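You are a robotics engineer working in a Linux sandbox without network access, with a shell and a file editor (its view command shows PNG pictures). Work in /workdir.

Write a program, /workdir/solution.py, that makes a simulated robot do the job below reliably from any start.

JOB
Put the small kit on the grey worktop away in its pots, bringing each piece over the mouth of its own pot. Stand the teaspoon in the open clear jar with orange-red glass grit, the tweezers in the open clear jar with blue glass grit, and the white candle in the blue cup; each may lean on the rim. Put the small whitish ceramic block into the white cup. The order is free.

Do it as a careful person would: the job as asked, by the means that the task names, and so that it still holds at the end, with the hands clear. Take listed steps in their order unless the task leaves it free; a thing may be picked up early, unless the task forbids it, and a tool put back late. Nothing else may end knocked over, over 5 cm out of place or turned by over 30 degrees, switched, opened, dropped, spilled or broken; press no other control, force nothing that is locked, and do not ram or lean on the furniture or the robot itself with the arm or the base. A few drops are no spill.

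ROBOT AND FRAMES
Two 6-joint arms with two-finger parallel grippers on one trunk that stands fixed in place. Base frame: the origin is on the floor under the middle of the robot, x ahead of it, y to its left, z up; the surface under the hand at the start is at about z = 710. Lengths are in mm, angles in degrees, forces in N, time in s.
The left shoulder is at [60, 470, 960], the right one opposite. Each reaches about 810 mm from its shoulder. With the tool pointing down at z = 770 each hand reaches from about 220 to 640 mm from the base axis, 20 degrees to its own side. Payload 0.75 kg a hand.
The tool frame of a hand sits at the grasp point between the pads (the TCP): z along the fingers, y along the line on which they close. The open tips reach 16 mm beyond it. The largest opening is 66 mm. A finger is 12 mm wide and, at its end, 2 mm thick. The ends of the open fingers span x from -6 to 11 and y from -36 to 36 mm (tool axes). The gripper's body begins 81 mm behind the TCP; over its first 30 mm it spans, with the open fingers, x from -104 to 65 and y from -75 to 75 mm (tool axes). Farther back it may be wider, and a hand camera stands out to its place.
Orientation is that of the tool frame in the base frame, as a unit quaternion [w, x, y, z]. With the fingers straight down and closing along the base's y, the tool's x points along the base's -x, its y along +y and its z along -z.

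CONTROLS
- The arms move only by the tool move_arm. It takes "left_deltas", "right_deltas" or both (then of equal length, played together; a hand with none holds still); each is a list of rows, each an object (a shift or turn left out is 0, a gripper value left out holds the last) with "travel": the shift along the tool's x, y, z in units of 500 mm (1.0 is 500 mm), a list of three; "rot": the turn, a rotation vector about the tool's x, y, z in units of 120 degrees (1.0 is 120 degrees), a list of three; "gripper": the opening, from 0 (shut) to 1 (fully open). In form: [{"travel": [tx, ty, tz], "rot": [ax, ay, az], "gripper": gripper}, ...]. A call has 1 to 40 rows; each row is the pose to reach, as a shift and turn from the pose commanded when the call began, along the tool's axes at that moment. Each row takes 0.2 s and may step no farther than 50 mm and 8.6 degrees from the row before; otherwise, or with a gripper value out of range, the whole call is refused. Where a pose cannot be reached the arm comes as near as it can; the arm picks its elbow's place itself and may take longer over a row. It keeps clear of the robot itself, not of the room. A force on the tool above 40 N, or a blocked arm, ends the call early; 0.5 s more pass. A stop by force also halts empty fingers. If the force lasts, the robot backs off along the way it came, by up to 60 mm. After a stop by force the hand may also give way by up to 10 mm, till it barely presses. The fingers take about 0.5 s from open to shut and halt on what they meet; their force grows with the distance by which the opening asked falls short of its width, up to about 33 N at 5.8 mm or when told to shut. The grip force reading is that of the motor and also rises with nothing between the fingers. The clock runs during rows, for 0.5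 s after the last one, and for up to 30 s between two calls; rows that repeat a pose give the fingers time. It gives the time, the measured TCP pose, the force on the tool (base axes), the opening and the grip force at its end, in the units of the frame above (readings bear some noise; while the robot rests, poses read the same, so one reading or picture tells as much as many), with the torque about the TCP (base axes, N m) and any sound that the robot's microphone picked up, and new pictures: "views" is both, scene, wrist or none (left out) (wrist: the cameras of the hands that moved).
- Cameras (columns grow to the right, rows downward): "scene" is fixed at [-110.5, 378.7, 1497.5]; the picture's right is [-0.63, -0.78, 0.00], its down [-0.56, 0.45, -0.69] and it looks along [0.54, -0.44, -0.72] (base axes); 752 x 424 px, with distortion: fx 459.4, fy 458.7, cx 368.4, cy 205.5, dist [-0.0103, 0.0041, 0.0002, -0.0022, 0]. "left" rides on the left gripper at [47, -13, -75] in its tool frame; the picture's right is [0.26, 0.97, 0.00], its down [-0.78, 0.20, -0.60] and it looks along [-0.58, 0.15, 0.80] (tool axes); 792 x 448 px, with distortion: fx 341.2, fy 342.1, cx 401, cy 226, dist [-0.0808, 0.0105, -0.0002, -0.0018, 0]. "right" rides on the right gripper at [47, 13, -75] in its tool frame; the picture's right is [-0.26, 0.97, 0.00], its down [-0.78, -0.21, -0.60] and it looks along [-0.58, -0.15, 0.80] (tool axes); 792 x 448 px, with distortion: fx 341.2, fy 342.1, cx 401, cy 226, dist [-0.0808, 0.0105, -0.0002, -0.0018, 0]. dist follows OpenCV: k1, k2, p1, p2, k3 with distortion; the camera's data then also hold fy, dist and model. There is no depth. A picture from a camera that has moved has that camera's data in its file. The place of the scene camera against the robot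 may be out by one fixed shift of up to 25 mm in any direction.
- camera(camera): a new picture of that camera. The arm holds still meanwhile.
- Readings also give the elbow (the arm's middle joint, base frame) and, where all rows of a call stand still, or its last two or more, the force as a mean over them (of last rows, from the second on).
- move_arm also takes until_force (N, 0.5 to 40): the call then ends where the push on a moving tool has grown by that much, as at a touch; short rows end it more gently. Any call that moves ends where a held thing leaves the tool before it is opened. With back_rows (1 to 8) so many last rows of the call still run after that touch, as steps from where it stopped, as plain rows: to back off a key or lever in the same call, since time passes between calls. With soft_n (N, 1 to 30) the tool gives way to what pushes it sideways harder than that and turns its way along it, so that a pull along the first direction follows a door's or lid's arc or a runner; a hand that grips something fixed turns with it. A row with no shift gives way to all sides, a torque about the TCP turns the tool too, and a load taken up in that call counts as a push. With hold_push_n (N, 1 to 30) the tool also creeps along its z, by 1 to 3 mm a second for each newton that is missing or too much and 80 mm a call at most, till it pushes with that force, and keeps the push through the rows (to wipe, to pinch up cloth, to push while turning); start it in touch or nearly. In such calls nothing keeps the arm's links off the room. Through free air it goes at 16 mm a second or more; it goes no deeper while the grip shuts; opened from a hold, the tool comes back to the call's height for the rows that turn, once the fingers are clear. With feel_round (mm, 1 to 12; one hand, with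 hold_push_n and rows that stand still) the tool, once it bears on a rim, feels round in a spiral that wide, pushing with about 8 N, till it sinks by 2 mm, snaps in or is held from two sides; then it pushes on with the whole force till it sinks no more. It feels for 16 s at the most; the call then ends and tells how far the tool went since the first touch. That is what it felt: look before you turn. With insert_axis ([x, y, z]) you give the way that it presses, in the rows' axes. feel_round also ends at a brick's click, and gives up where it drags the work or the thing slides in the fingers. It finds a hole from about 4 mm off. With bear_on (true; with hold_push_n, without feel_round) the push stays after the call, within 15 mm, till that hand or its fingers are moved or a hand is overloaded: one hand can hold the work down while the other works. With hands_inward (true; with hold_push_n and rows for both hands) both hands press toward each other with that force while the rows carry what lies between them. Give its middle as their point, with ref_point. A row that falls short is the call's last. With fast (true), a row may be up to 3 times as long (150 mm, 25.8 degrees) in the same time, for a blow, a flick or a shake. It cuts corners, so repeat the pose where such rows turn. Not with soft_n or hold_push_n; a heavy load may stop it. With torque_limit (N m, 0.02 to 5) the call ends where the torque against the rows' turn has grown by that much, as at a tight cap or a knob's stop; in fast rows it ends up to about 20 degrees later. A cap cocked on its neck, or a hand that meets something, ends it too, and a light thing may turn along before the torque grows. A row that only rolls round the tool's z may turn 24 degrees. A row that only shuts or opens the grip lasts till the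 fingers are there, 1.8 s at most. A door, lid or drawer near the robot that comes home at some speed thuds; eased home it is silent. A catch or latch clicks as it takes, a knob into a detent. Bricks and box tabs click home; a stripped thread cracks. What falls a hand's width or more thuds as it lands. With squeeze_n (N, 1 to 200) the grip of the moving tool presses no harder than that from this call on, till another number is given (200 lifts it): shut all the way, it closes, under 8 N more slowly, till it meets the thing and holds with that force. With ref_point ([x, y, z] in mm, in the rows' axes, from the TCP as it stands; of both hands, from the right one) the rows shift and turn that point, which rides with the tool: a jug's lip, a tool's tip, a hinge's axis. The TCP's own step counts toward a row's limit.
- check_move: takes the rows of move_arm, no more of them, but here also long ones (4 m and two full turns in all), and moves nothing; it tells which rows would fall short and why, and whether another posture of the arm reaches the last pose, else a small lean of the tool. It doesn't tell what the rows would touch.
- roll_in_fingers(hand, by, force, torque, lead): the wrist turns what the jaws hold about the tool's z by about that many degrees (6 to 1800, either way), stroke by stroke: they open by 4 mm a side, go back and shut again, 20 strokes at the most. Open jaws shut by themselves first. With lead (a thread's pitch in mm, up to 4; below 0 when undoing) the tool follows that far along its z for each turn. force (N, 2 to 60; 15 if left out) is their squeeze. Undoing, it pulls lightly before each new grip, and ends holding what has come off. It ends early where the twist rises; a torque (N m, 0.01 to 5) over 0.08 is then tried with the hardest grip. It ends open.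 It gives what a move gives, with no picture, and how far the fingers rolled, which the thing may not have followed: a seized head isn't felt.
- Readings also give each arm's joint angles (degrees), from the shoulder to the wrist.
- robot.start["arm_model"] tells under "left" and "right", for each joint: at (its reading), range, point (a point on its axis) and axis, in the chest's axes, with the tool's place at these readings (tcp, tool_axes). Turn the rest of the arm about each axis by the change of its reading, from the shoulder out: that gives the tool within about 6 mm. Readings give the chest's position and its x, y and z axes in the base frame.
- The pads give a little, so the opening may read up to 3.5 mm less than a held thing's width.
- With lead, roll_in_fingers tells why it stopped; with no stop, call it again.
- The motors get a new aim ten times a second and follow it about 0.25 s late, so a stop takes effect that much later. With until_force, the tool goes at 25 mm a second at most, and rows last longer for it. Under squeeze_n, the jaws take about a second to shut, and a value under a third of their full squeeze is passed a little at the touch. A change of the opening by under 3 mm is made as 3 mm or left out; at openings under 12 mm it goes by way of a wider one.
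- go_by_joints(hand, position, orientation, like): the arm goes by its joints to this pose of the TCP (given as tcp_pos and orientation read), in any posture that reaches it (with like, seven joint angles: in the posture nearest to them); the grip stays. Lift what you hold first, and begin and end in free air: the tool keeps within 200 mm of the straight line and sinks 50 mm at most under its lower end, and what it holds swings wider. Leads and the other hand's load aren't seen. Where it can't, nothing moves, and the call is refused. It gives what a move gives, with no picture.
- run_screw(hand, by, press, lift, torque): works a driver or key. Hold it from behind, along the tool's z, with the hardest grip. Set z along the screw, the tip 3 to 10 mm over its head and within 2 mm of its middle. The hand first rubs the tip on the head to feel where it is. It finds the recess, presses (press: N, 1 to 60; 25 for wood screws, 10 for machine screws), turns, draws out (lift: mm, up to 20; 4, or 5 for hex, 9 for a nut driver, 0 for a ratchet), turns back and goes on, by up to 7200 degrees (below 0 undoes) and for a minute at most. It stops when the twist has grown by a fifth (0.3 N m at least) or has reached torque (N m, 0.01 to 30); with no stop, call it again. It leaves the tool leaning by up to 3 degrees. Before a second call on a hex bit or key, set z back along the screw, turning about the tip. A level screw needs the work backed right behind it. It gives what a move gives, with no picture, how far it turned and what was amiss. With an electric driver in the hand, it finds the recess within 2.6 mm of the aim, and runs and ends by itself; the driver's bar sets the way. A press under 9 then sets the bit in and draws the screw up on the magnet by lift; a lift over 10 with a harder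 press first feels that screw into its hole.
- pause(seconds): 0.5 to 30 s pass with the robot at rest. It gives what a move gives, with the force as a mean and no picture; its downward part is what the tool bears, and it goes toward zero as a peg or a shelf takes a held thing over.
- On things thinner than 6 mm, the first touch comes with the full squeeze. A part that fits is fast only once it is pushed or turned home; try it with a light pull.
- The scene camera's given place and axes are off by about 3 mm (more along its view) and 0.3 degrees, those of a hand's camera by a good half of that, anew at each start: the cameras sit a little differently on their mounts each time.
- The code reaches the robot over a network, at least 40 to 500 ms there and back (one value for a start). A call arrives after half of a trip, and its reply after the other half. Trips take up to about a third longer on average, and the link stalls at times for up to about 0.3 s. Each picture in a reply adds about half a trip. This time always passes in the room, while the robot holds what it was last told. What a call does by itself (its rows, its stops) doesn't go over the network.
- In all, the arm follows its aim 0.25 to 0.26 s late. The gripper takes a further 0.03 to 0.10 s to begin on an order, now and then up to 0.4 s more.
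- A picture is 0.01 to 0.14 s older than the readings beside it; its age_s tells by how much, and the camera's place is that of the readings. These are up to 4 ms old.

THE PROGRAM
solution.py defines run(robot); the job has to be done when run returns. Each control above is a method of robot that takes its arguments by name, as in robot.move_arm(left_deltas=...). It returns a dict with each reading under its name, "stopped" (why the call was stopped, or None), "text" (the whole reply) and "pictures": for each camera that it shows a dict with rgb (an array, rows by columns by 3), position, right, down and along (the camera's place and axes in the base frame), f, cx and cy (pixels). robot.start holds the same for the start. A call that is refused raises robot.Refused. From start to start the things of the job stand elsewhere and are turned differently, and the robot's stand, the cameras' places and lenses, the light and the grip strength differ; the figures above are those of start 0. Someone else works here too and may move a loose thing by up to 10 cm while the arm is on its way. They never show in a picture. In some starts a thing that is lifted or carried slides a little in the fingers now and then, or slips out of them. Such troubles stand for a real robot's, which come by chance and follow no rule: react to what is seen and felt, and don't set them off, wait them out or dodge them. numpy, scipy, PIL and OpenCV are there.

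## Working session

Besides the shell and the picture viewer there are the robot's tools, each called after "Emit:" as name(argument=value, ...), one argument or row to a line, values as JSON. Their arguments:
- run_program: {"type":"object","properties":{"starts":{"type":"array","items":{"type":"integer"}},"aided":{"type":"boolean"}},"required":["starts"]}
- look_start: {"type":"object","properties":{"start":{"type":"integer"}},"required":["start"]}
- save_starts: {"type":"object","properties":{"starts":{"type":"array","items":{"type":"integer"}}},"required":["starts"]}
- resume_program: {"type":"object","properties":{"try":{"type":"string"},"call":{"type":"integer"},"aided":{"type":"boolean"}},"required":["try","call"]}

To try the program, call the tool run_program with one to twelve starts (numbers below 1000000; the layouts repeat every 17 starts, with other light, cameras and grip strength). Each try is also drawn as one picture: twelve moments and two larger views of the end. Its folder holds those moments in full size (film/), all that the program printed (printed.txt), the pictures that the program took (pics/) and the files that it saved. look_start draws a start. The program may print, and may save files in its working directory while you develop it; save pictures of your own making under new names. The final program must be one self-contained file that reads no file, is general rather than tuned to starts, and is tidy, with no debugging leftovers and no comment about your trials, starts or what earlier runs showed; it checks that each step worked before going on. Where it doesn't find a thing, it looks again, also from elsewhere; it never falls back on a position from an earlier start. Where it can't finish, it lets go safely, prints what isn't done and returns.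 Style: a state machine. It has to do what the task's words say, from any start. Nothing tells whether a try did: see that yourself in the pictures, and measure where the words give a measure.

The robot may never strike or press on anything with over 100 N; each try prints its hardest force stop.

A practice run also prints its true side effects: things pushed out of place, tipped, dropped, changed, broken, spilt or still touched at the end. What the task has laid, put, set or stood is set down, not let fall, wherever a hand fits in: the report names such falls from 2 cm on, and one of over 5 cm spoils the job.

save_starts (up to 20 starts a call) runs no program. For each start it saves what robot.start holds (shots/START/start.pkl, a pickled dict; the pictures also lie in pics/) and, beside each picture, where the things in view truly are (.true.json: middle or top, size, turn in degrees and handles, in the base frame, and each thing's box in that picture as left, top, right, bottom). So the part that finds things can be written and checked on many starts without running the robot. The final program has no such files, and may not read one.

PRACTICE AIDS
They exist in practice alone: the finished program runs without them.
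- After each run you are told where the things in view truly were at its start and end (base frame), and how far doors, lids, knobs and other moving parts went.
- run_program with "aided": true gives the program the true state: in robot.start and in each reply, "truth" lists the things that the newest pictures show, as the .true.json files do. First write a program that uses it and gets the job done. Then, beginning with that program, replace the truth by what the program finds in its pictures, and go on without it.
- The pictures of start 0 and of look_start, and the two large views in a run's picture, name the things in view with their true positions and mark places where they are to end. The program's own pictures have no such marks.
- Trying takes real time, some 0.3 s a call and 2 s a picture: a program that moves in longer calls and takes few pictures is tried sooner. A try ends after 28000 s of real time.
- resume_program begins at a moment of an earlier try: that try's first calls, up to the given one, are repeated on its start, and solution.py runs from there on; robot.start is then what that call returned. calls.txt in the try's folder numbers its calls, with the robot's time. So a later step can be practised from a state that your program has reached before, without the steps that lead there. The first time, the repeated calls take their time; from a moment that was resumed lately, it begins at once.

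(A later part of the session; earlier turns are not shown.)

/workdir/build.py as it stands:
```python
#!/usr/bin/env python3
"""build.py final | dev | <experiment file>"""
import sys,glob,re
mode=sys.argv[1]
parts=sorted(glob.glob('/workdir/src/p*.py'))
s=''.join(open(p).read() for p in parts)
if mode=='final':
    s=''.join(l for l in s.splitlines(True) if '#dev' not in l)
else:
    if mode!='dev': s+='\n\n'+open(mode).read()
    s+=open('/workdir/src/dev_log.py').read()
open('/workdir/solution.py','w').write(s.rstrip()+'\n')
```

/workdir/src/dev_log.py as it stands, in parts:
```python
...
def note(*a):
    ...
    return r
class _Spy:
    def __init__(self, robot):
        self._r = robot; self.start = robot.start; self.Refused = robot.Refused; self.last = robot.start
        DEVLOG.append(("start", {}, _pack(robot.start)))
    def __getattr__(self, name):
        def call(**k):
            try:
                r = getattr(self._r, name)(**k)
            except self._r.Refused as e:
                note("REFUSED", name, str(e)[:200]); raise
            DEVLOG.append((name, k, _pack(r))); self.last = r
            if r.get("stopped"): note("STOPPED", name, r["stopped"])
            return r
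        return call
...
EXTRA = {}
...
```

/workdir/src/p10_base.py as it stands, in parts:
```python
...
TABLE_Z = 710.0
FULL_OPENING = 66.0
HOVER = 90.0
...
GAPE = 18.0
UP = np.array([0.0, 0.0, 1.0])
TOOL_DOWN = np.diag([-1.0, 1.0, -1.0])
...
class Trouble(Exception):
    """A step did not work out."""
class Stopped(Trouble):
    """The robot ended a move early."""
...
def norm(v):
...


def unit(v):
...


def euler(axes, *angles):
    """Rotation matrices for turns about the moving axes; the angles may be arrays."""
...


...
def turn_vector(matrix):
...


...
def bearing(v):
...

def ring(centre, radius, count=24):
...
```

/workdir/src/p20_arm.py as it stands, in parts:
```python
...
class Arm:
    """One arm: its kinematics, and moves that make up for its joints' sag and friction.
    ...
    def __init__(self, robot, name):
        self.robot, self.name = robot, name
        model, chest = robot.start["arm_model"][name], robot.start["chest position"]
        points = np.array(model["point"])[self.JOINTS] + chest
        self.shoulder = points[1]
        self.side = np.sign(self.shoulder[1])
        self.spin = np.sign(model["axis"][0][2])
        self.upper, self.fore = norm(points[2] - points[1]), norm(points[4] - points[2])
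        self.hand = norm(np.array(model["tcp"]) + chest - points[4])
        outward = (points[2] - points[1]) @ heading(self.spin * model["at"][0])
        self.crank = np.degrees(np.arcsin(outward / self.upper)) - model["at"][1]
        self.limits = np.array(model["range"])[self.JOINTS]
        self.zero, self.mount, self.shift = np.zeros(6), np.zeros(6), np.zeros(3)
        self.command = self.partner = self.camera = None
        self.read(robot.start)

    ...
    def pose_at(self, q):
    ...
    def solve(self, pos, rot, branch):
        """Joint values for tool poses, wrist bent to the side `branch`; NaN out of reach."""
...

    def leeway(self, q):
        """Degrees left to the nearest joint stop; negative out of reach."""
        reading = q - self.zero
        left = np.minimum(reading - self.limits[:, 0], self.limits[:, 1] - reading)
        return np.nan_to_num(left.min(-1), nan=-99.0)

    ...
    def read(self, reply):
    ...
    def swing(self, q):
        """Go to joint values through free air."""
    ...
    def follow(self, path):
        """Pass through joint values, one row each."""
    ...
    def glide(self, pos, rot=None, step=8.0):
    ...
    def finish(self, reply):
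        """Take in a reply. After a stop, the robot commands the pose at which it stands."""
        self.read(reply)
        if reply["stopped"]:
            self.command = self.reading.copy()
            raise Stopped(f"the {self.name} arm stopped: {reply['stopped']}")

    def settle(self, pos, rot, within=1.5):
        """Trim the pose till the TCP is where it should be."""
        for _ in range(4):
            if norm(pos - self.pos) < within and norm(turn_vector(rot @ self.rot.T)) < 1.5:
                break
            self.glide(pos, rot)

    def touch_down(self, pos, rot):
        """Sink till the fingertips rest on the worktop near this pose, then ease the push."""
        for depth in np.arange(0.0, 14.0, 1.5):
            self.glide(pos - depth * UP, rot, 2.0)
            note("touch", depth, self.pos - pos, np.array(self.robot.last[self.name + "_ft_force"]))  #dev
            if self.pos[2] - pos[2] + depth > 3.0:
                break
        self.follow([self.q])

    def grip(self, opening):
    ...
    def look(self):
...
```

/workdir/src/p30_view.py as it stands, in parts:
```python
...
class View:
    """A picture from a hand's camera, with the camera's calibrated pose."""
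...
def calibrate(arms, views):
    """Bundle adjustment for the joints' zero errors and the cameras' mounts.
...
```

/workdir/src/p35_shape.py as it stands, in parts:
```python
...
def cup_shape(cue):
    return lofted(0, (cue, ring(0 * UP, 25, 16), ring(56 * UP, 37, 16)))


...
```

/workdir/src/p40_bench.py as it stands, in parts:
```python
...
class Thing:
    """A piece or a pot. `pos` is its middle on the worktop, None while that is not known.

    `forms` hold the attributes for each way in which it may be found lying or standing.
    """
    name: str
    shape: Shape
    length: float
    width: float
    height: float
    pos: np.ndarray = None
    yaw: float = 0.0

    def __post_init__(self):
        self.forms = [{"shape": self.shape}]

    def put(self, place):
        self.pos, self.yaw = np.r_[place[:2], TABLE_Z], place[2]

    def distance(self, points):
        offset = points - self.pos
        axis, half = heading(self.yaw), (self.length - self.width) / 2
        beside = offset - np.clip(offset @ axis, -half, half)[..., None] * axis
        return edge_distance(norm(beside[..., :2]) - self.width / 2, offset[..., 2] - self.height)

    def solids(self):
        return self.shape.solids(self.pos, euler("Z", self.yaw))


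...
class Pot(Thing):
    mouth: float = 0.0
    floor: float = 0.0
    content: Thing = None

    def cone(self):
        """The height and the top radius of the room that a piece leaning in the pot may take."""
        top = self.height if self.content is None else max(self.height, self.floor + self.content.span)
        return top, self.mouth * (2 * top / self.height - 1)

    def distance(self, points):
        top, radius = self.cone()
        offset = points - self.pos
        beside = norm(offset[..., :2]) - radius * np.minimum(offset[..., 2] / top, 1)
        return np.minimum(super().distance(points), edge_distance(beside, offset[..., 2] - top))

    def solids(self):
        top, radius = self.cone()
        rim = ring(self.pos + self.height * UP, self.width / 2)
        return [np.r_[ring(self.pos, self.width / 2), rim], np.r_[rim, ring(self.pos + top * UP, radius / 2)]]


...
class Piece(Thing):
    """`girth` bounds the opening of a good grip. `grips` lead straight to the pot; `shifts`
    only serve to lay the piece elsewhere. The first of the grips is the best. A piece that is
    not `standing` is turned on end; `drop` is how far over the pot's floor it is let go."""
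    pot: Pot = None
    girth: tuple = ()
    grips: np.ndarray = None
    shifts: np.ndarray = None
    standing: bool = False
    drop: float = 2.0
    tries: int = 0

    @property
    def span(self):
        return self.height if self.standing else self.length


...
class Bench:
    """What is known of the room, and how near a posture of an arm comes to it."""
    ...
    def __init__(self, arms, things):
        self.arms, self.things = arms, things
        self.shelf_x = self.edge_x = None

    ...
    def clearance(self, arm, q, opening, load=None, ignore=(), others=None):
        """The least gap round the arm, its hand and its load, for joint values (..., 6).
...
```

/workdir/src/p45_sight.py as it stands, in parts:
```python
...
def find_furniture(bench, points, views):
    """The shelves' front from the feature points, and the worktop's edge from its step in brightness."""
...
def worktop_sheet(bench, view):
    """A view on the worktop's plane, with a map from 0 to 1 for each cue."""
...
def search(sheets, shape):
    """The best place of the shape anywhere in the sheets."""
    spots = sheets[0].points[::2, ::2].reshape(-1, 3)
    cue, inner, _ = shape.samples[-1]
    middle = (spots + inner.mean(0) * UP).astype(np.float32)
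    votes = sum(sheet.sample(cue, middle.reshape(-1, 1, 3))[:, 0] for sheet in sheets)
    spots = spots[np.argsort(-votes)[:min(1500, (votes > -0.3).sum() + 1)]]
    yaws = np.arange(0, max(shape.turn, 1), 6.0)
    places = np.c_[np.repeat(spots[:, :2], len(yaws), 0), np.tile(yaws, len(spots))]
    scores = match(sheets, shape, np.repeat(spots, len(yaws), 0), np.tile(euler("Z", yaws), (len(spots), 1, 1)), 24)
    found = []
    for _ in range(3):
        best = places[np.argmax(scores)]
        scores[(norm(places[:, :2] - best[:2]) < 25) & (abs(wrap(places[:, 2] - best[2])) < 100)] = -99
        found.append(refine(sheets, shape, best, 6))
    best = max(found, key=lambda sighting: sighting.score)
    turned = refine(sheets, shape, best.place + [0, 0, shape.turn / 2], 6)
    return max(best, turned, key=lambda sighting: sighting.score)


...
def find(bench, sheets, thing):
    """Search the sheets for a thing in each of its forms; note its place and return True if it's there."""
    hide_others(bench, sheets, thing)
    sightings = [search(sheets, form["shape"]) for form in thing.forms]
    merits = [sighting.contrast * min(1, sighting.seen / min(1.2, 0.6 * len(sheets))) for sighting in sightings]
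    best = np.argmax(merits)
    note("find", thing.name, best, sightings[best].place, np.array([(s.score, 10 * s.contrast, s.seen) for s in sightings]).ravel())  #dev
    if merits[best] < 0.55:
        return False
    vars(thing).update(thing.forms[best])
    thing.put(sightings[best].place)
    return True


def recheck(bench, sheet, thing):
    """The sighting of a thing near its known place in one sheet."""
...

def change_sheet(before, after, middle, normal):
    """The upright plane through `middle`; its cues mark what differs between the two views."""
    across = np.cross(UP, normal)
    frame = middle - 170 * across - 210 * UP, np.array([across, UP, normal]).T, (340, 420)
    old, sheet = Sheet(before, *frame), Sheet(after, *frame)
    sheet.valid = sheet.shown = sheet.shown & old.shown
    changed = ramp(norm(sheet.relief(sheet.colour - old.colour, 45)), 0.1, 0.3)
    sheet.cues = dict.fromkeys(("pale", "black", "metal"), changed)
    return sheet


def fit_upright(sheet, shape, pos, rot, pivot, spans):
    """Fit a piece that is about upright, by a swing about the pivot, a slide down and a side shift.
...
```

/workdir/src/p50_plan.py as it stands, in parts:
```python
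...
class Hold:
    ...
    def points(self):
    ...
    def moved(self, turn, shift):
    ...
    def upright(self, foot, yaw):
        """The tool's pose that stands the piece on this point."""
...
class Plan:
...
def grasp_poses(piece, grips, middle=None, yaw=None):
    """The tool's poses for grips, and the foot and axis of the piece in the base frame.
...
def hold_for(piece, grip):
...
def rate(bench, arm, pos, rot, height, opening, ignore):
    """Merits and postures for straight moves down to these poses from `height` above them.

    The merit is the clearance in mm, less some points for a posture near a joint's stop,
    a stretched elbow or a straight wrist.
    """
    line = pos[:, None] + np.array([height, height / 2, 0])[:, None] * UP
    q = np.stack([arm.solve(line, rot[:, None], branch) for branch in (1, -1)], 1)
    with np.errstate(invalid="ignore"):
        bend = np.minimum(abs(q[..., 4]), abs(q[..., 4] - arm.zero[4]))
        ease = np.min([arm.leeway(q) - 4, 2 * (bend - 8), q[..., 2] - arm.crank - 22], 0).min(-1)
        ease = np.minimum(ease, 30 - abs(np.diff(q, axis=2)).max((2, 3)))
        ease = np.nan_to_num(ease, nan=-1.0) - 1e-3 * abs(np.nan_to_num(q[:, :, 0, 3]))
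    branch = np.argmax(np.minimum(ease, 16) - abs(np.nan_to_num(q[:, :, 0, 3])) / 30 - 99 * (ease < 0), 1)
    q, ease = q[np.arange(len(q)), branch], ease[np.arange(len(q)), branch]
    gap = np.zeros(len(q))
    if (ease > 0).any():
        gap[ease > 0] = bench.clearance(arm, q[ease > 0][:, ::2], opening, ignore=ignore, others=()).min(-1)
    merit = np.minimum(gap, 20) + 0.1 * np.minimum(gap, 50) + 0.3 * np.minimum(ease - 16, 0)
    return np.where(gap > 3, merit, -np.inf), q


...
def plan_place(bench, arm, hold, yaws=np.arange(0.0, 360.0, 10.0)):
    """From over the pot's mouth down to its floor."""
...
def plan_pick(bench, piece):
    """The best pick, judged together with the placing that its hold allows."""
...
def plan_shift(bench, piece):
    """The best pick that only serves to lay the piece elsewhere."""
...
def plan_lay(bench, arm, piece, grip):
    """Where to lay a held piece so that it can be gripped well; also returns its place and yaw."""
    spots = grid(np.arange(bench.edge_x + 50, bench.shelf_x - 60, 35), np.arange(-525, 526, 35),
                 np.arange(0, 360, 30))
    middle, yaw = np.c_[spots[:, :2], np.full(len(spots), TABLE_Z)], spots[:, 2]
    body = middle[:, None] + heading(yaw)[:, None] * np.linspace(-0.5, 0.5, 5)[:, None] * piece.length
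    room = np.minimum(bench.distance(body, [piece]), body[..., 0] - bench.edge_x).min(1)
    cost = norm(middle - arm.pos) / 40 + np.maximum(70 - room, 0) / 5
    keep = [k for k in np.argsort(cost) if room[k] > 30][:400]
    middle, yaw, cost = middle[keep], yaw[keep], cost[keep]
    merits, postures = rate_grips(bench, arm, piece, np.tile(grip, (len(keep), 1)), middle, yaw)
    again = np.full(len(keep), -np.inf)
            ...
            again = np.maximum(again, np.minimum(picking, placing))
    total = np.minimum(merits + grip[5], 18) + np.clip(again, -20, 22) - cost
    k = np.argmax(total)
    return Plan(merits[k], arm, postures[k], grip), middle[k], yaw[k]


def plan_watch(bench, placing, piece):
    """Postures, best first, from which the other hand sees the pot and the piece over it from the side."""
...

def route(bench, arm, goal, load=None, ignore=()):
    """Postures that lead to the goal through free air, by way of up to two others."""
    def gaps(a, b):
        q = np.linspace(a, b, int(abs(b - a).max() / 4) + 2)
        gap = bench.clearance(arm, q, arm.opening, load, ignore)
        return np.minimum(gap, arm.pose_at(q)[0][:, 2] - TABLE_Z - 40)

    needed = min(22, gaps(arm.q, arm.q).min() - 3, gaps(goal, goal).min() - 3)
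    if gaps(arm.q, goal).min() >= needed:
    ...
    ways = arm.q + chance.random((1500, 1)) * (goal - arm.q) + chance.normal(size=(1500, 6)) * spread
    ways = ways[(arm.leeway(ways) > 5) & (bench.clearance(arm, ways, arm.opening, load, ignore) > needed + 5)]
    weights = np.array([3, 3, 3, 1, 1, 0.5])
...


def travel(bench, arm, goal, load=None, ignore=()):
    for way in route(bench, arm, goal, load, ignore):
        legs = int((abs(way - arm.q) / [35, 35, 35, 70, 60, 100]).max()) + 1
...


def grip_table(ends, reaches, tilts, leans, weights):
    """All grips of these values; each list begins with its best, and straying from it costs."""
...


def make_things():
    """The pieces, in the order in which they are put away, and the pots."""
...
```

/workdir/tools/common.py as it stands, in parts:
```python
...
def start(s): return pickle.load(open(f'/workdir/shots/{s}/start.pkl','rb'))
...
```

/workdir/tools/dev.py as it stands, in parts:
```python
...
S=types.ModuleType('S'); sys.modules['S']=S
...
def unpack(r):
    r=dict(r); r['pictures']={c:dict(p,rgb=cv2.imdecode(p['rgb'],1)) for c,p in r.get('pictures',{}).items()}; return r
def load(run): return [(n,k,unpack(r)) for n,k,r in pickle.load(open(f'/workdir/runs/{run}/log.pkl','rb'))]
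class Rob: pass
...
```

```bash
cd /workdir && python3 - <<'E'
def sub(p,a,b):
    s=open(p).read(); assert a in s,(p,a); open(p,'w').write(s.replace(a,b))
sub('src/p35_shape.py',"ring(0 * UP, 25, 16), ring(56 * UP, 37, 16)","ring(0 * UP, 30, 16), ring(55 * UP, 37, 16)")
sub('src/p20_arm.py',"self.command = self.partner = self.camera = None","self.command = self.partner = self.camera = self.home = self.hold = None")
sub('src/p20_arm.py','''{reply['stopped']}")
''','''{reply['stopped']}")
        if self.hold and self.empty:
            raise Stopped(f"the {self.hold.piece.name} slipped out of the {self.name} hand")

    @property
    def empty(self):
        return self.hold is None or self.opening < self.hold.piece.girth[0]
''')
sub('src/p20_arm.py','''    def leeway(self, q):''','''    def posture(self, x, y, z, yaw, tilt, roll):
        """Joint values for a pose that is given for the left hand and mirrored for the right."""
        rot = euler("ZY", yaw * self.side, -tilt) @ TOOL_DOWN @ euler("Z", roll * self.side)
        options = np.array([self.solve(np.array([x, y * self.side, z]), rot, branch) for branch in (1, -1)])
        return options[np.argmin(np.nan_to_num(abs(options[:, 3])) + 1000 * (self.leeway(options) < 3))]

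    def leeway(self, q):''')
sub('src/p40_bench.py',"self.shelf_x = self.edge_x = None","self.shelf_x, self.edge_x = np.inf, None")
sub('src/p40_bench.py',"    yaw: float = 0.0\n\n    def __post","    yaw: float = 0.0\n    CONTRAST = 0.62\n\n    def __post")
sub('src/p40_bench.py',"    content: Thing = None\n","    content: Thing = None\n    CONTRAST = 0.48\n")
sub('src/p45_sight.py',"merits[best] < 0.55","merits[best] < thing.CONTRAST")
sub('src/p50_plan.py',"ignore=ignore, others=()).min(-1)","ignore=ignore,\n                                        others=[arm.partner.home]).min(-1)")
sub('src/p50_plan.py','def route(bench, arm, goal, load=None, ignore=()):','def route(bench, arm, goal):')
sub('src/p50_plan.py','bench.clearance(arm, q, arm.opening, load, ignore)','bench.clearance(arm, q, arm.opening, arm.hold)')
sub('src/p50_plan.py','bench.clearance(arm, ways, arm.opening, load, ignore)','bench.clearance(arm, ways, arm.opening, arm.hold)')
sub('src/p50_plan.py','''    needed = min(22,''','''    if arm.leeway(goal) < 0 or gaps(goal, goal).min() < 0:
        raise Trouble(f"no room for the {arm.name} arm")
    needed = min(22,''')
sub('src/p50_plan.py','''def travel(bench, arm, goal, load=None, ignore=()):
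    for way in route(bench, arm, goal, load, ignore):''','''def travel(bench, arm, goal):
    for way in route(bench, arm, goal):''')
sub('src/p50_plan.py','''def grip_table(''','''def park(bench, arm):
    if abs(arm.q - arm.home).max() > 4:
        travel(bench, arm, arm.home)


def rise(bench, arm):
    """Lift the hand straight up till it is in free air, as far as the arm reaches."""
    line = arm.pos + np.arange(0.0, 170.0, 8.0)[:, None] * UP
    way = arm.solve(line, arm.rot, np.sign(arm.q[4]))
    way = way[np.cumprod(arm.leeway(way) > 0) > 0]
    free = (bench.clearance(arm, way, arm.opening, arm.hold) > 18) & (line[:len(way), 2] > TABLE_Z + HOVER)
    arm.follow(way[1:np.argmax(free) + 1 if free.any() else None])


def grip_table(''')
E
cat > src/p60_job.py <<'E'
# ------------------------------------------------------------------ the job

WORKTOP_SPOTS = [(300, 340, 1100, -15, -17, 0), (340, 340, 1100, -15, -2, 0), (370, 340, 1100, -15, 12, 0),
                 (370, 120, 1080, -15, 6, 0), (330, 120, 1080, -15, -7, 0), (290, 130, 1060, -15, -16, 0)]
SHELF_SPOTS = [(330, 250, 980, 0, 10, 0), (320, 20, 990, -10, 15, 0), (330, 400, 960, -30, 10, 0),
               (350, 250, 940, 30, 20, 0), (350, 100, 940, -50, 25, 0), (350, 200, 940, -20, 30, -90),
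               (350, 200, 940, -20, 30, 90), (380, 230, 940, -35, 75, 150), (380, 100, 940, -25, 70, 170),
               (380, 310, 950, 0, 65, 170)]
ELSEWHERE = np.array([(0, 0, 0, 0, 0, 0), (-20, -80, -50, 15, 0, 0), (0, 90, -40, -15, 4, 0)])

State = Enum("State", "SURVEY SEARCH CHOOSE APPROACH GRASP LAY WATCH CARRY LOWER RELEASE CHECK RECOVER FINISH DONE")


class Job:
    """The state machine. Each state is the method of its name, which returns the next state."""

    TRIES, TROUBLES = 7, 20

    def __init__(self, robot):
        self.robot = robot
        self.arms = [Arm(robot, "left"), Arm(robot, "right")]
        for arm, partner in zip(self.arms, self.arms[::-1]):
            arm.partner, arm.home = partner, arm.posture(*WORKTOP_SPOTS[0])
            arm.camera = View(arm, robot.start["pictures"][arm.name])
        self.pieces, self.pots = make_things()
        self.bench = Bench(self.arms, self.pots + sorted(self.pieces, key=lambda piece: -piece.girth[1]))
        self.piece = self.picking = self.placing = self.empty_pot = self.failed = None
        self.shifting, self.searches, self.troubles = False, 0, 0
        self.unconfirmed = set()

    def run(self):
        state = State.SURVEY
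        while state is not State.DONE:
            note("STATE", state.name, self.piece.name if self.piece else "")  #dev
            try:
                state = getattr(self, state.name.lower())()
            except Trouble as trouble:
                note("TROUBLE", trouble)  #dev
                print(f"{state.name.lower()}: {trouble}")
                self.failed, self.troubles = state, self.troubles + 1
                state = State.RECOVER if self.troubles < self.TROUBLES else State.FINISH

    # looking round

    def tour(self, spots, opening, offset):
        """Pictures from these spots, by one hand after the other; spots without room are left out."""
        views = []
        for arm in self.arms:
            park(self.bench, arm.partner)
            park(self.bench, arm)
            arm.grip(opening)
            for spot in spots + offset:
                try:
                    travel(self.bench, arm, arm.posture(*spot))
                except Stopped:
                    raise
                except Trouble:
                    continue
                views.append(arm.look())
            park(self.bench, arm)
        return views

    def locate(self, views):
        """Find every thing afresh. A piece that lies on the worktop is not in its pot."""
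        sheets = [worktop_sheet(self.bench, view) for view in views]
        for thing in self.bench.things:
            if not find(self.bench, sheets, thing):
                thing.pos = None
            elif thing in self.pieces:
                thing.pot.content = None
        self.searches += 1

    def survey(self):
        for arm in self.arms[::-1]:
            arm.swing(arm.home)
        views = [arm.camera for arm in self.arms]
        for offset in ELSEWHERE:
            views += self.tour(SHELF_SPOTS, FULL_OPENING, offset / 3)
            worktop = self.tour(WORKTOP_SPOTS, 0, offset)
            views += worktop
            try:
                find_furniture(self.bench, calibrate(self.arms, views), worktop)
            except Trouble as trouble:
                print(f"survey: {trouble}")
                continue
            EXTRA["cal"] = [np.r_[arm.zero, arm.mount, arm.shift] for arm in self.arms], self.bench.shelf_x, self.bench.edge_x  #dev
            self.locate(worktop)
            return State.CHOOSE
        return State.FINISH

    def search(self):
        self.locate(self.tour(WORKTOP_SPOTS, 0, ELSEWHERE[self.searches % len(ELSEWHERE)]))
        return State.CHOOSE

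    def choose(self):
        """Take the first piece with a good grip, else the best there is; with none, look round again."""
        waiting = [piece for piece in self.pieces if piece.pot.content is None and piece.tries < self.TRIES]
        options = []
        for piece in waiting:
            if piece.pos is None or piece.pot.pos is None:
                continue
            direct = plan_pick(self.bench, piece)
            options.append((direct.merit, piece, direct, False))
            if direct.merit < 9:
                shift = plan_shift(self.bench, piece)
                options.append((shift.merit - 4 - 4 * piece.shifted, piece, shift, True))
            if max(option[0] for option in options) >= 9:
                break
        options = [option for option in options if option[0] > -np.inf]
        if options:
            _, self.piece, self.picking, self.shifting = max(options, key=lambda option: option[0])
            note("plan", self.piece.name, self.picking.arm.name, self.picking.grip, self.picking.merit, self.shifting)  #dev
            self.searches = 0
            return State.APPROACH
        self.piece = None
        return State.SEARCH if self.searches < (len(ELSEWHERE) if waiting else 1) else State.FINISH

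    # picking up

    def approach(self):
        """Come down round the piece, and see at each stage that it and its neighbours are in place."""
        bench, piece, arm = self.bench, self.piece, self.picking.arm
        park(bench, arm.partner)
        arm.grip(piece.girth[1] + GAPE)
        travel(bench, arm, self.picking.postures[0])
        for height, tolerance in ((HOVER, 13), (32, 10), (5, 7)):
            pos, rot, _, _ = grasp_poses(piece, self.picking.grip)
            arm.glide(pos + height * UP, rot)
            sheet = worktop_sheet(bench, arm.look())
            note("at", height, arm.pos - pos - height * UP, true_state(self.robot, piece))  #dev
            if height == HOVER and piece.tries < 2:
                for pot in self.pots:
                    if pot.pos is not None and has_moved(bench, sheet, pot):
                        raise Trouble(f"the {pot.name} is not where it was")
            sighting = recheck(bench, sheet, piece)
            if sighting.seen < 0.12:
                continue
            before = grasp_poses(piece, self.picking.grip)[0]
            piece.put(sighting.place)
            if sighting.contrast < 0.4 or norm(grasp_poses(piece, self.picking.grip)[0] - before) > tolerance:
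                raise Trouble(f"the {piece.name} is not where it was")
        return State.GRASP

    def grasp(self):
        piece, arm = self.piece, self.picking.arm
        pos, rot, _, _ = grasp_poses(piece, self.picking.grip)
        if piece.standing:
            arm.settle(pos, rot)
        else:
            arm.touch_down(pos, rot)
        try:
            arm.grip(0)
        except Stopped:
            arm.grip(0)
        note("shut", arm.opening, arm.pos - pos, np.array(self.robot.last[arm.name + "_ft_force"]))  #dev
        if not piece.girth[0] < arm.opening < piece.girth[1]:
            raise Trouble(f"the fingers shut to {arm.opening:.0f} mm on the {piece.name}")
        arm.hold, piece.pos = hold_for(piece, self.picking.grip), None
        arm.glide(pos + HOVER * UP, rot)
        return State.LAY if self.shifting else State.WATCH

    def lay(self):
        """Lay the piece on a free spot, where it can be gripped well."""
        piece, arm = self.piece, self.picking.arm
        park(self.bench, arm.partner)
        laying, middle, yaw = plan_lay(self.bench, arm, piece, self.picking.grip)
        travel(self.bench, arm, laying.postures[0])
        pos, rot, _, _ = grasp_poses(piece, self.picking.grip, middle, yaw)
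        arm.glide(pos + 12 * UP, rot)
        arm.glide(pos + UP, rot, 3.0)
        self.let_go(arm)
        piece.put(np.r_[middle[:2], yaw])
        piece.shifted += 1
        rise(self.bench, arm)
        return State.CHOOSE if self.shifting else State.SEARCH

    def let_go(self, arm):
        arm.hold = None
        arm.grip(self.piece.girth[1] + GAPE)
        self.robot.pause(seconds=1.0)

    # putting away

    def pot_in_place(self, view):
        """Whether the pot still stands where it did; if not, its new place is looked for in the view."""
        pot, sheet = self.piece.pot, worktop_sheet(self.bench, view)
        if not has_moved(self.bench, sheet, pot):
            return True
        if not find(self.bench, [sheet], pot):
            raise Trouble(f"the {pot.name} is not where it was")
        self.piece.tries += 1
        return False

    def watch(self):
        """Post the other hand where it sees the pot, and take a picture of the pot while it is empty."""
        bench, arm = self.bench, self.picking.arm
        self.placing = plan_place(bench, arm, arm.hold)
        if self.placing.merit == -np.inf or self.piece.tries >= self.TRIES:
            raise Trouble(f"the {self.piece.name} can't be brought to its pot")
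        arm.partner.grip(FULL_OPENING)
        for q in plan_watch(bench, self.placing, self.piece)[:12]:
            try:
                travel(bench, arm.partner, q)
            except Stopped:
                raise
            except Trouble:
                continue
            self.empty_pot = arm.partner.look()
            return State.CARRY if self.pot_in_place(self.empty_pot) else State.WATCH
        raise Trouble(f"no view of the {self.piece.pot.name}")

    def measure_hold(self, view):
        """How the piece now sits in the fingers, from the other hand's view; None if it isn't made out."""
        arm, hold = self.picking.arm, self.picking.arm.hold
        middle = arm.pos + arm.rot @ hold.points().mean(0)
        sheet = change_sheet(self.empty_pot, view, middle, unit(arm.rot[:, 1] * [1, 1, 0]))
        pivot = arm.pos + arm.rot @ (hold.foot - hold.axis * (hold.foot @ hold.axis))
        turn, shift, contrast, seen = fit_upright(sheet, self.piece.shape, arm.pos + arm.rot @ hold.pos,
                                                  arm.rot @ hold.rot, pivot, (60, 18, 4))
        note("hold", arm.opening, arm.pos + arm.rot @ hold.foot - self.piece.pot.pos, true_state(self.robot, self.piece))  #dev
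        if contrast < 0.3 or seen < 0.25:
            return None
        return hold.moved(arm.rot.T @ turn @ arm.rot, (turn @ arm.pos + shift - arm.pos) @ arm.rot)

    def carry(self):
        """Bring the piece upright over the pot's mouth, and correct for how it sits in the fingers."""
        bench, pot, arm = self.bench, self.piece.pot, self.picking.arm
        travel(bench, arm, self.placing.postures[0])
        for _ in range(4):
            view = arm.partner.look()
            if not self.pot_in_place(view):
                park(bench, arm)
                return State.WATCH
            arm.hold = self.measure_hold(view) or arm.hold
            yaw = bearing(arm.rot[:, 1]) - 90
            self.placing = plan_place(bench, arm, arm.hold, yaw + np.array([0.0]))
            if self.placing.merit == -np.inf:
                park(bench, arm)
                self.piece.tries += 1
                return State.WATCH
            pos, rot = arm.pose_at(self.placing.postures[0])
            miss = norm((arm.pos + arm.rot @ arm.hold.foot - pot.pos)[:2])
            lean = norm(turn_vector(rot @ arm.rot.T))
            arm.settle(pos, rot)
            if miss < 7 and lean < 5:
                return State.LOWER
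        raise Trouble(f"the {self.piece.name} doesn't come to rest over its pot")

    def lower(self):
        """Down into the mouth, and on to the floor if the pot and the piece are still as they were."""
        pot, arm = self.piece.pot, self.picking.arm
        pos, rot = arm.pose_at(self.placing.postures[-1])
        inside = pot.height - pot.floor - self.piece.drop - 15
        for height in (inside, 0):
            arm.glide(pos + height * UP, rot, 5.0)
            view = arm.partner.look()
            hold = self.measure_hold(view)
            swung = hold is not None and height > 0 and norm(hold.foot - arm.hold.foot) > 15
            if swung or has_moved(self.bench, worktop_sheet(self.bench, view), pot):
                self.piece.tries += 1
                rise(self.bench, arm)
                park(self.bench, arm)
                return State.WATCH
        return State.RELEASE

    def release(self):
        arm = self.picking.arm
        self.let_go(arm)
        self.piece.pot.content = self.piece
        arm.glide(*arm.pose_at(self.placing.postures[0]), 6.0)
        park(self.bench, arm)
        return State.CHECK

    def check(self):
        """See that the piece has stayed in its pot; if it isn't seen there, look round."""
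        piece, pot, watcher = self.piece, self.piece.pot, self.picking.arm.partner
        view = watcher.look()
        park(self.bench, watcher)
        hold = hold_for(piece, self.picking.grip)
        foot = pot.pos + pot.floor * UP
        pos, rot = hold.upright(foot, bearing(self.picking.arm.pose_at(self.placing.postures[0])[1][:, 1]) - 90)
        sheet = change_sheet(self.empty_pot, view, foot + piece.span / 2 * UP, unit((view.pos - foot) * [1, 1, 0]))
        _, _, contrast, _ = fit_upright(sheet, piece.shape, pos + rot @ hold.pos, rot @ hold.rot, foot, (36, 6, 20))
        note("check", true_state(self.robot, piece))  #dev
        if contrast > 0.2:
            self.unconfirmed.discard(piece)
            return State.CHOOSE
        self.unconfirmed.add(piece)
        return State.SEARCH

    # trouble, and the end

    def recover(self):
        """Set down what is still held, get the hands clear and look round again."""
        if self.bench.edge_x is None:
            return State.SURVEY if self.troubles < 3 else State.FINISH
        if self.piece:
            self.piece.tries += 1
            arm = self.picking.arm
            if not arm.empty and self.failed not in (State.LAY, State.RECOVER):
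                rise(self.bench, arm)
                self.shifting = False
                return State.LAY
            self.set_down(arm)
        for arm in self.arms:
            rise(self.bench, arm)
        return State.SEARCH

    def set_down(self, arm):
        """Let go of whatever is in the fingers, as low as it goes at this spot."""
        if not arm.empty:
            line = arm.pos - np.arange(0.0, 400.0, 6.0)[:, None] * UP
            way = arm.solve(line, arm.rot, np.sign(arm.q[4]))
            room = (arm.leeway(way) > 0) & (self.bench.clearance(arm, way, arm.opening, arm.hold) > 3)
            arm.follow(way[np.cumprod(room) > 0])
        self.let_go(arm)

    def finish(self):
        for arm in self.arms:
            try:
                if arm.hold:
                    self.set_down(arm)
                rise(self.bench, arm)
                park(self.bench, arm)
            except Trouble as trouble:
                print(f"finish: {trouble}")
        for piece in self.pieces:
            if piece.pot.content is None:
                print(f"Not done: the {piece.name} is not in the {piece.pot.name}.")
            elif piece in self.unconfirmed:
                print(f"The {piece.name} was let go in the {piece.pot.name}, but not seen there afterwards.")
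        return State.DONE


def run(robot):
    Job(robot).run()
E
python3 - <<'E'
def sub(p,a,b):
    s=open(p).read(); assert a in s,(p,a); open(p,'w').write(s.replace(a,b))
sub('src/p60_job.py','''            arm.partner, arm.home = partner, arm.posture(*WORKTOP_SPOTS[0])
''','''            arm.partner, arm.home = partner, arm.posture(*WORKTOP_SPOTS[0])
''')
sub('src/p40_bench.py',"    tries: int = 0\n","    tries: int = 0\n    shifted: int = 0\n")
sub('src/p45_sight.py','''def change_sheet(''','''def has_moved(bench, sheet, pot):
    """Whether the sheet shows that the pot is no longer at its place."""
    sighting = recheck(bench, sheet, pot)
    return sighting.seen > 0.5 and (sighting.contrast < 0.3 or norm(sighting.place[:2] - pot.pos[:2]) > 11)


def change_sheet(''')
sub('src/p50_plan.py','''    total = np.minimum(merits + grip[5], 18) + np.clip(again, -20, 22) - cost
''','''    total = np.minimum(merits + grip[5], 18) + np.clip(again, -20, 22) - cost
    if not np.isfinite(total).any():
        raise Trouble(f"no spot to lay the {piece.name}")
''')
s=open('src/dev_log.py').read()
s=s.replace("class _Spy:",'''def true_state(robot, piece):
    key = {"candle": "spare candle", "block": "tall kiln post"}.get(piece.name, piece.name)
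    for t in robot.last.get("truth") or []:
        if t["name"] == key:
            return f"TRUE {t.get('centre')} yaw {t.get('yaw')} tilt {t.get('tilt')} z {t.get('foot_top_z')}"
    return ""
class _Spy:''')
open('src/dev_log.py','w').write(s)
E
cat > /tmp/t.py <<'E'
import sys,time; sys.path.insert(0,'/workdir/tools')
from dev import *
for s in (0,5):
    rob=Rob(); rob.start=pickle.load(open(f'/workdir/shots/{s}/start.pkl','rb')); J=S.Job(rob); b=J.bench
    for a in J.arms: a.q=a.home
    for a in J.arms:
        for off in S.ELSEWHERE:
            out=[]
            for sp in list(S.SHELF_SPOTS+off/3)+[S.WORKTOP_SPOTS[0]]+list(S.WORKTOP_SPOTS+off):
                q=a.posture(*sp)
                try: r=S.route(b,a,q); out.append((len(r),int(b.clearance(a,q,66)))); a.q=q
                except S.Trouble as t: out.append('X')
            print(a.name,out)
        a.q=a.home
E
python3 /tmp/t.py
```

```text
left [(1, 126), (1, 119), (1, 135), (1, 102), (1, 133), (1, 88), (1, 126), (1, 53), (1, 55), (1, 69), (1, 122), (1, 122), (1, 129), (1, 134), (1, 124), (1, 118), (1, 117)]
left [(1, 122), (1, 114), (1, 136), (1, 95), (1, 132), (1, 81), (1, 124), (1, 34), (1, 36), (1, 51), (1, 122), (1, 121), (1, 125), (1, 127), (1, 113), (1, 109), (1, 110)]
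left [(1, 130), (1, 123), (1, 131), (1, 108), (1, 131), (1, 97), (1, 121), (1, 46), (1, 43), (1, 53), (1, 122), (1, 127), (1, 131), (1, 132), (1, 135), (1, 132), (1, 130)]
right [(1, 126), (1, 119), (1, 135), (1, 102), (1, 133), (1, 88), (1, 126), (1, 53), (1, 55), (1, 69), (1, 122), (1, 122), (1, 129), (1, 134), (1, 124), (1, 118), (1, 117)]
right [(1, 122), (1, 114), (1, 136), (1, 95), (1, 132), (1, 81), (1, 124), (1, 34), (1, 36), (1, 51), (1, 122), (1, 121), (1, 125), (1, 127), (1, 112), (1, 109), (1, 110)]
right [(1, 130), (1, 123), (1, 131), (1, 108), (1, 131), (1, 97), (1, 121), (1, 46), (1, 43), (1, 53), (1, 122), (1, 127), (1, 131), (1, 132), (1, 135), (1, 132), (1, 130)]
left [(1, 126), (1, 119), (1, 135), (1, 102), (1, 133), (1, 88), (1, 126), (1, 53), (1, 55), (1, 69), (1, 122), (1, 122), (1, 129), (1, 134), (1, 124), (1, 118), (1, 117)]
left [(1, 122), (1, 114), (1, 136), (1, 95), (1, 132), (1, 81), (1, 124), (1, 34), (1, 36), (1, 51), (1, 122), (1, 121), (1, 125), (1, 127), (1, 113), (1, 109), (1, 110)]
left [(1, 130), (1, 123), (1, 131), (1, 108), (1, 131), (1, 97), (1, 121), (1, 46), (1, 43), (1, 53), (1, 122), (1, 127), (1, 131), (1, 132), (1, 135), (1, 132), (1, 130)]
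right [(1, 126), (1, 119), (1, 135), (1, 102), (1, 133), (1, 88), (1, 126), (1, 53), (1, 55), (1, 69), (1, 123), (1, 123), (1, 129), (1, 134), (1, 124), (1, 118), (1, 117)]
right [(1, 122), (1, 114), (1, 136), (1, 95), (1, 132), (1, 81), (1, 124), (1, 34), (1, 36), (1, 51), (1, 123), (1, 121), (1, 125), (1, 127), (1, 113), (1, 109), (1, 110)]
right [(1, 130), (1, 123), (1, 131), (1, 108), (1, 131), (1, 97), (1, 121), (1, 46), (1, 43), (1, 53), (1, 123), (1, 127), (1, 131), (1, 132), (1, 135), (1, 132), (1, 130)]
```

```bash
cd /workdir && python3 - <<'E'
def sub(p,a,b):
    s=open(p).read(); assert a in s,(p,a); open(p,'w').write(s.replace(a,b))
sub('src/p60_job.py',"self.pots + sorted(self.pieces, key=lambda piece: -piece.girth[1])","self.pots + self.pieces[::-1]")
sub('src/p45_sight.py',"best = max(found, key=lambda sighting: sighting.score)","best = max(found, key=lambda sighting: sighting.score / (sighting.seen + 2))")
E
./build.py dev && python3 -c "import ast;ast.parse(open('solution.py').read())" && wc -l solution.py
```

```text
1612 solution.py
```

Emit:
run_program(
  starts=[0,1],
  aided=true,
)

```text
start 0: the program ran to its end; ended at 593 s after 396 calls; force stops 0; side effects: tweezers is still touched; tweezers arm is still touched; picture: runs/009_start0/film.png
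truly, at the start (base frame, mm): teaspoon middle [320.0, -46.0, 717.0], turned -102.0 degrees; jar use orange top [486.0, -21.0, 714.0], turned -41.0 degrees; tweezers middle [394.0, 130.0, 711.0], turned -108.0 degrees; jar use blue top [535.0, 119.0, 714.0], turned 84.0 degrees; spare candle middle [353.0, 330.0, 719.0], turned -90.0 degrees; cup top [514.0, 292.0, 714.0], turned 98.0 degrees; tall kiln post middle [416.0, -239.0, 735.0], turned -169.0 degrees; mixing cup middle [533.0, -159.0, 738.0], turned 73.0 degrees; frit jar middle [486.0, -21.0, 767.0], turned -41.0 degrees; frit stock jar middle [699.0, 310.0, 1065.0], turned -84.0 degrees; frit stock jar middle [704.0, 229.0, 1065.0], turned -82.0 degrees; jar lid middle [700.0, 239.0, 968.0], turned -109.0 degrees; jar lid middle [699.0, 310.0, 1117.0], turned -84.0 degrees; jar lid middle [701.0, 318.0, 968.0], turned -98.0 degrees; frit stock jar middle [693.0, 154.0, 1065.0], turned -104.0 degrees; jar lid middle [704.0, 229.0, 1117.0], turned -82.0 degrees
truly, at the end (base frame, mm): teaspoon middle [320.0, -46.0, 717.0], turned -102.0 degrees; jar use orange top [486.0, -21.0, 714.0], turned -41.0 degrees; tweezers middle [436.0, 159.0, 801.0], turned -119.0 degrees; jar use blue top [535.0, 119.0, 714.0], turned 84.0 degrees; spare candle middle [353.0, 330.0, 719.0], turned -90.0 degrees; cup top [514.0, 292.0, 714.0], turned 98.0 degrees; tall kiln post middle [416.0, -239.0, 735.0], turned -169.0 degrees; mixing cup middle [533.0, -159.0, 738.0], turned 73.0 degrees; tweezers arm middle [430.0, 148.0, 805.0], turned to 0.0 degrees (shut 0.0, open 4.0); frit jar middle [535.0, 119.0, 767.0], turned 84.0 degrees; frit jar middle [486.0, -21.0, 767.0], turned -41.0 degrees; mixing cup middle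 [514.0, 292.0, 738.0], turned 98.0 degrees; frit stock jar middle [704.0, 159.0, 916.0], turned -94.0 degrees; frit stock jar middle [700.0, 239.0, 916.0], turned -109.0 degrees; powder stock jar middle [706.0, 29.0, 960.0], turned -95.0 degrees; jar lid middle [704.0, 159.0, 968.0], turned -94.0 degrees
truly, parts that move: tweezers arm turns from 0 (shut) to 4 (open) degrees: -0 at the start, -0 to -0 on the way, 0 at the end
grasp: the fingers shut to 14 mm on the tweezers
approach: the tweezers is not where it was
grasp: the fingers shut to 13 mm on the tweezers
grasp: the fingers shut to 13 mm on the tweezers
approach: the tweezers is not where it was
approach: the tweezers is not where it was
EXC y/spatial/transform/_rotation.pyx", line 1413, in scipy.spatial.transform._rotation.Rotation.from_euler
ValueError: Expected axis specification to be a non-empty string of upto 3 characters, got ZYZX

start 1: the program ran to its end; ended at 164 s after 114 calls; force stops 0; side effects: tweezers is still touched; tweezers arm is still touched; picture: runs/009_start1/film.png
truly, at the start (base frame, mm): teaspoon middle [352.0, -229.0, 717.0], turned -101.0 degrees; jar use orange top [478.0, -43.0, 714.0], turned 106.0 degrees; tweezers middle [477.0, 353.0, 711.0], turned 81.0 degrees; jar use blue top [462.0, 92.0, 714.0], turned 93.0 degrees; spare candle middle [353.0, 280.0, 719.0], turned -90.0 degrees; cup top [512.0, 207.0, 714.0], turned 129.0 degrees; tall kiln post middle [515.0, -339.0, 735.0], turned -6.0 degrees; mixing cup middle [490.0, -208.0, 738.0], turned 45.0 degrees; frit jar middle [462.0, 92.0, 767.0], turned 93.0 degrees; mixing cup middle [512.0, 207.0, 738.0], turned 129.0 degrees; frit jar middle [478.0, -43.0, 767.0],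 turned 106.0 degrees; jar lid middle [700.0, 189.0, 968.0], turned -109.0 degrees; jar lid middle [701.0, 268.0, 968.0], turned -98.0 degrees; frit stock jar middle [699.0, 260.0, 1065.0], turned -84.0 degrees; tweezers arm middle [479.0, 365.0, 715.0], turned to -0.0 degrees (shut 0.0, open 4.0); frit stock jar middle [700.0, 189.0, 916.0], turned -109.0 degrees
truly, at the end (base frame, mm): teaspoon middle [352.0, -229.0, 717.0], turned -101.0 degrees; jar use orange top [478.0, -43.0, 714.0], turned 106.0 degrees; tweezers middle [477.0, 352.0, 800.0], turned 81.0 degrees; jar use blue top [462.0, 92.0, 714.0], turned 93.0 degrees; cup top [512.0, 207.0, 714.0], turned 129.0 degrees; tall kiln post middle [515.0, -339.0, 735.0], turned -6.0 degrees; mixing cup middle [490.0, -208.0, 738.0], turned 45.0 degrees; tweezers arm middle [479.0, 364.0, 804.0], turned to -0.0 degrees (shut 0.0, open 4.0); mixing cup middle [512.0, 207.0, 738.0], turned 129.0 degrees; frit stock jar middle [701.0, 443.0, 916.0], turned -101.0 degrees; frit stock jar middle [705.0, 354.0, 916.0], turned -104.0 degrees; frit stock jar middle [700.0, 528.0, 916.0], turned -91.0 degrees; jar lid middle [701.0, 443.0, 968.0], turned -101.0 degrees; frit stock jar middle [701.0, 268.0, 916.0], turned -98.0 degrees; jar lid middle [705.0, 354.0, 968.0], turned -104.0 degrees; jar lid middle [700.0, 528.0, 968.0], turned -91.0 degrees
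truly, parts that move: tweezers arm turns from 0 (shut) to 4 (open) degrees: -0 at the start, -0 to -0 on the way, -0 at the end
EXC y/spatial/transform/_rotation.pyx", line 1413, in scipy.spatial.transform._rotation.Rotation.from_euler
ValueError: Expected axis specification to be a non-empty string of upto 3 characters, got ZYZX
```

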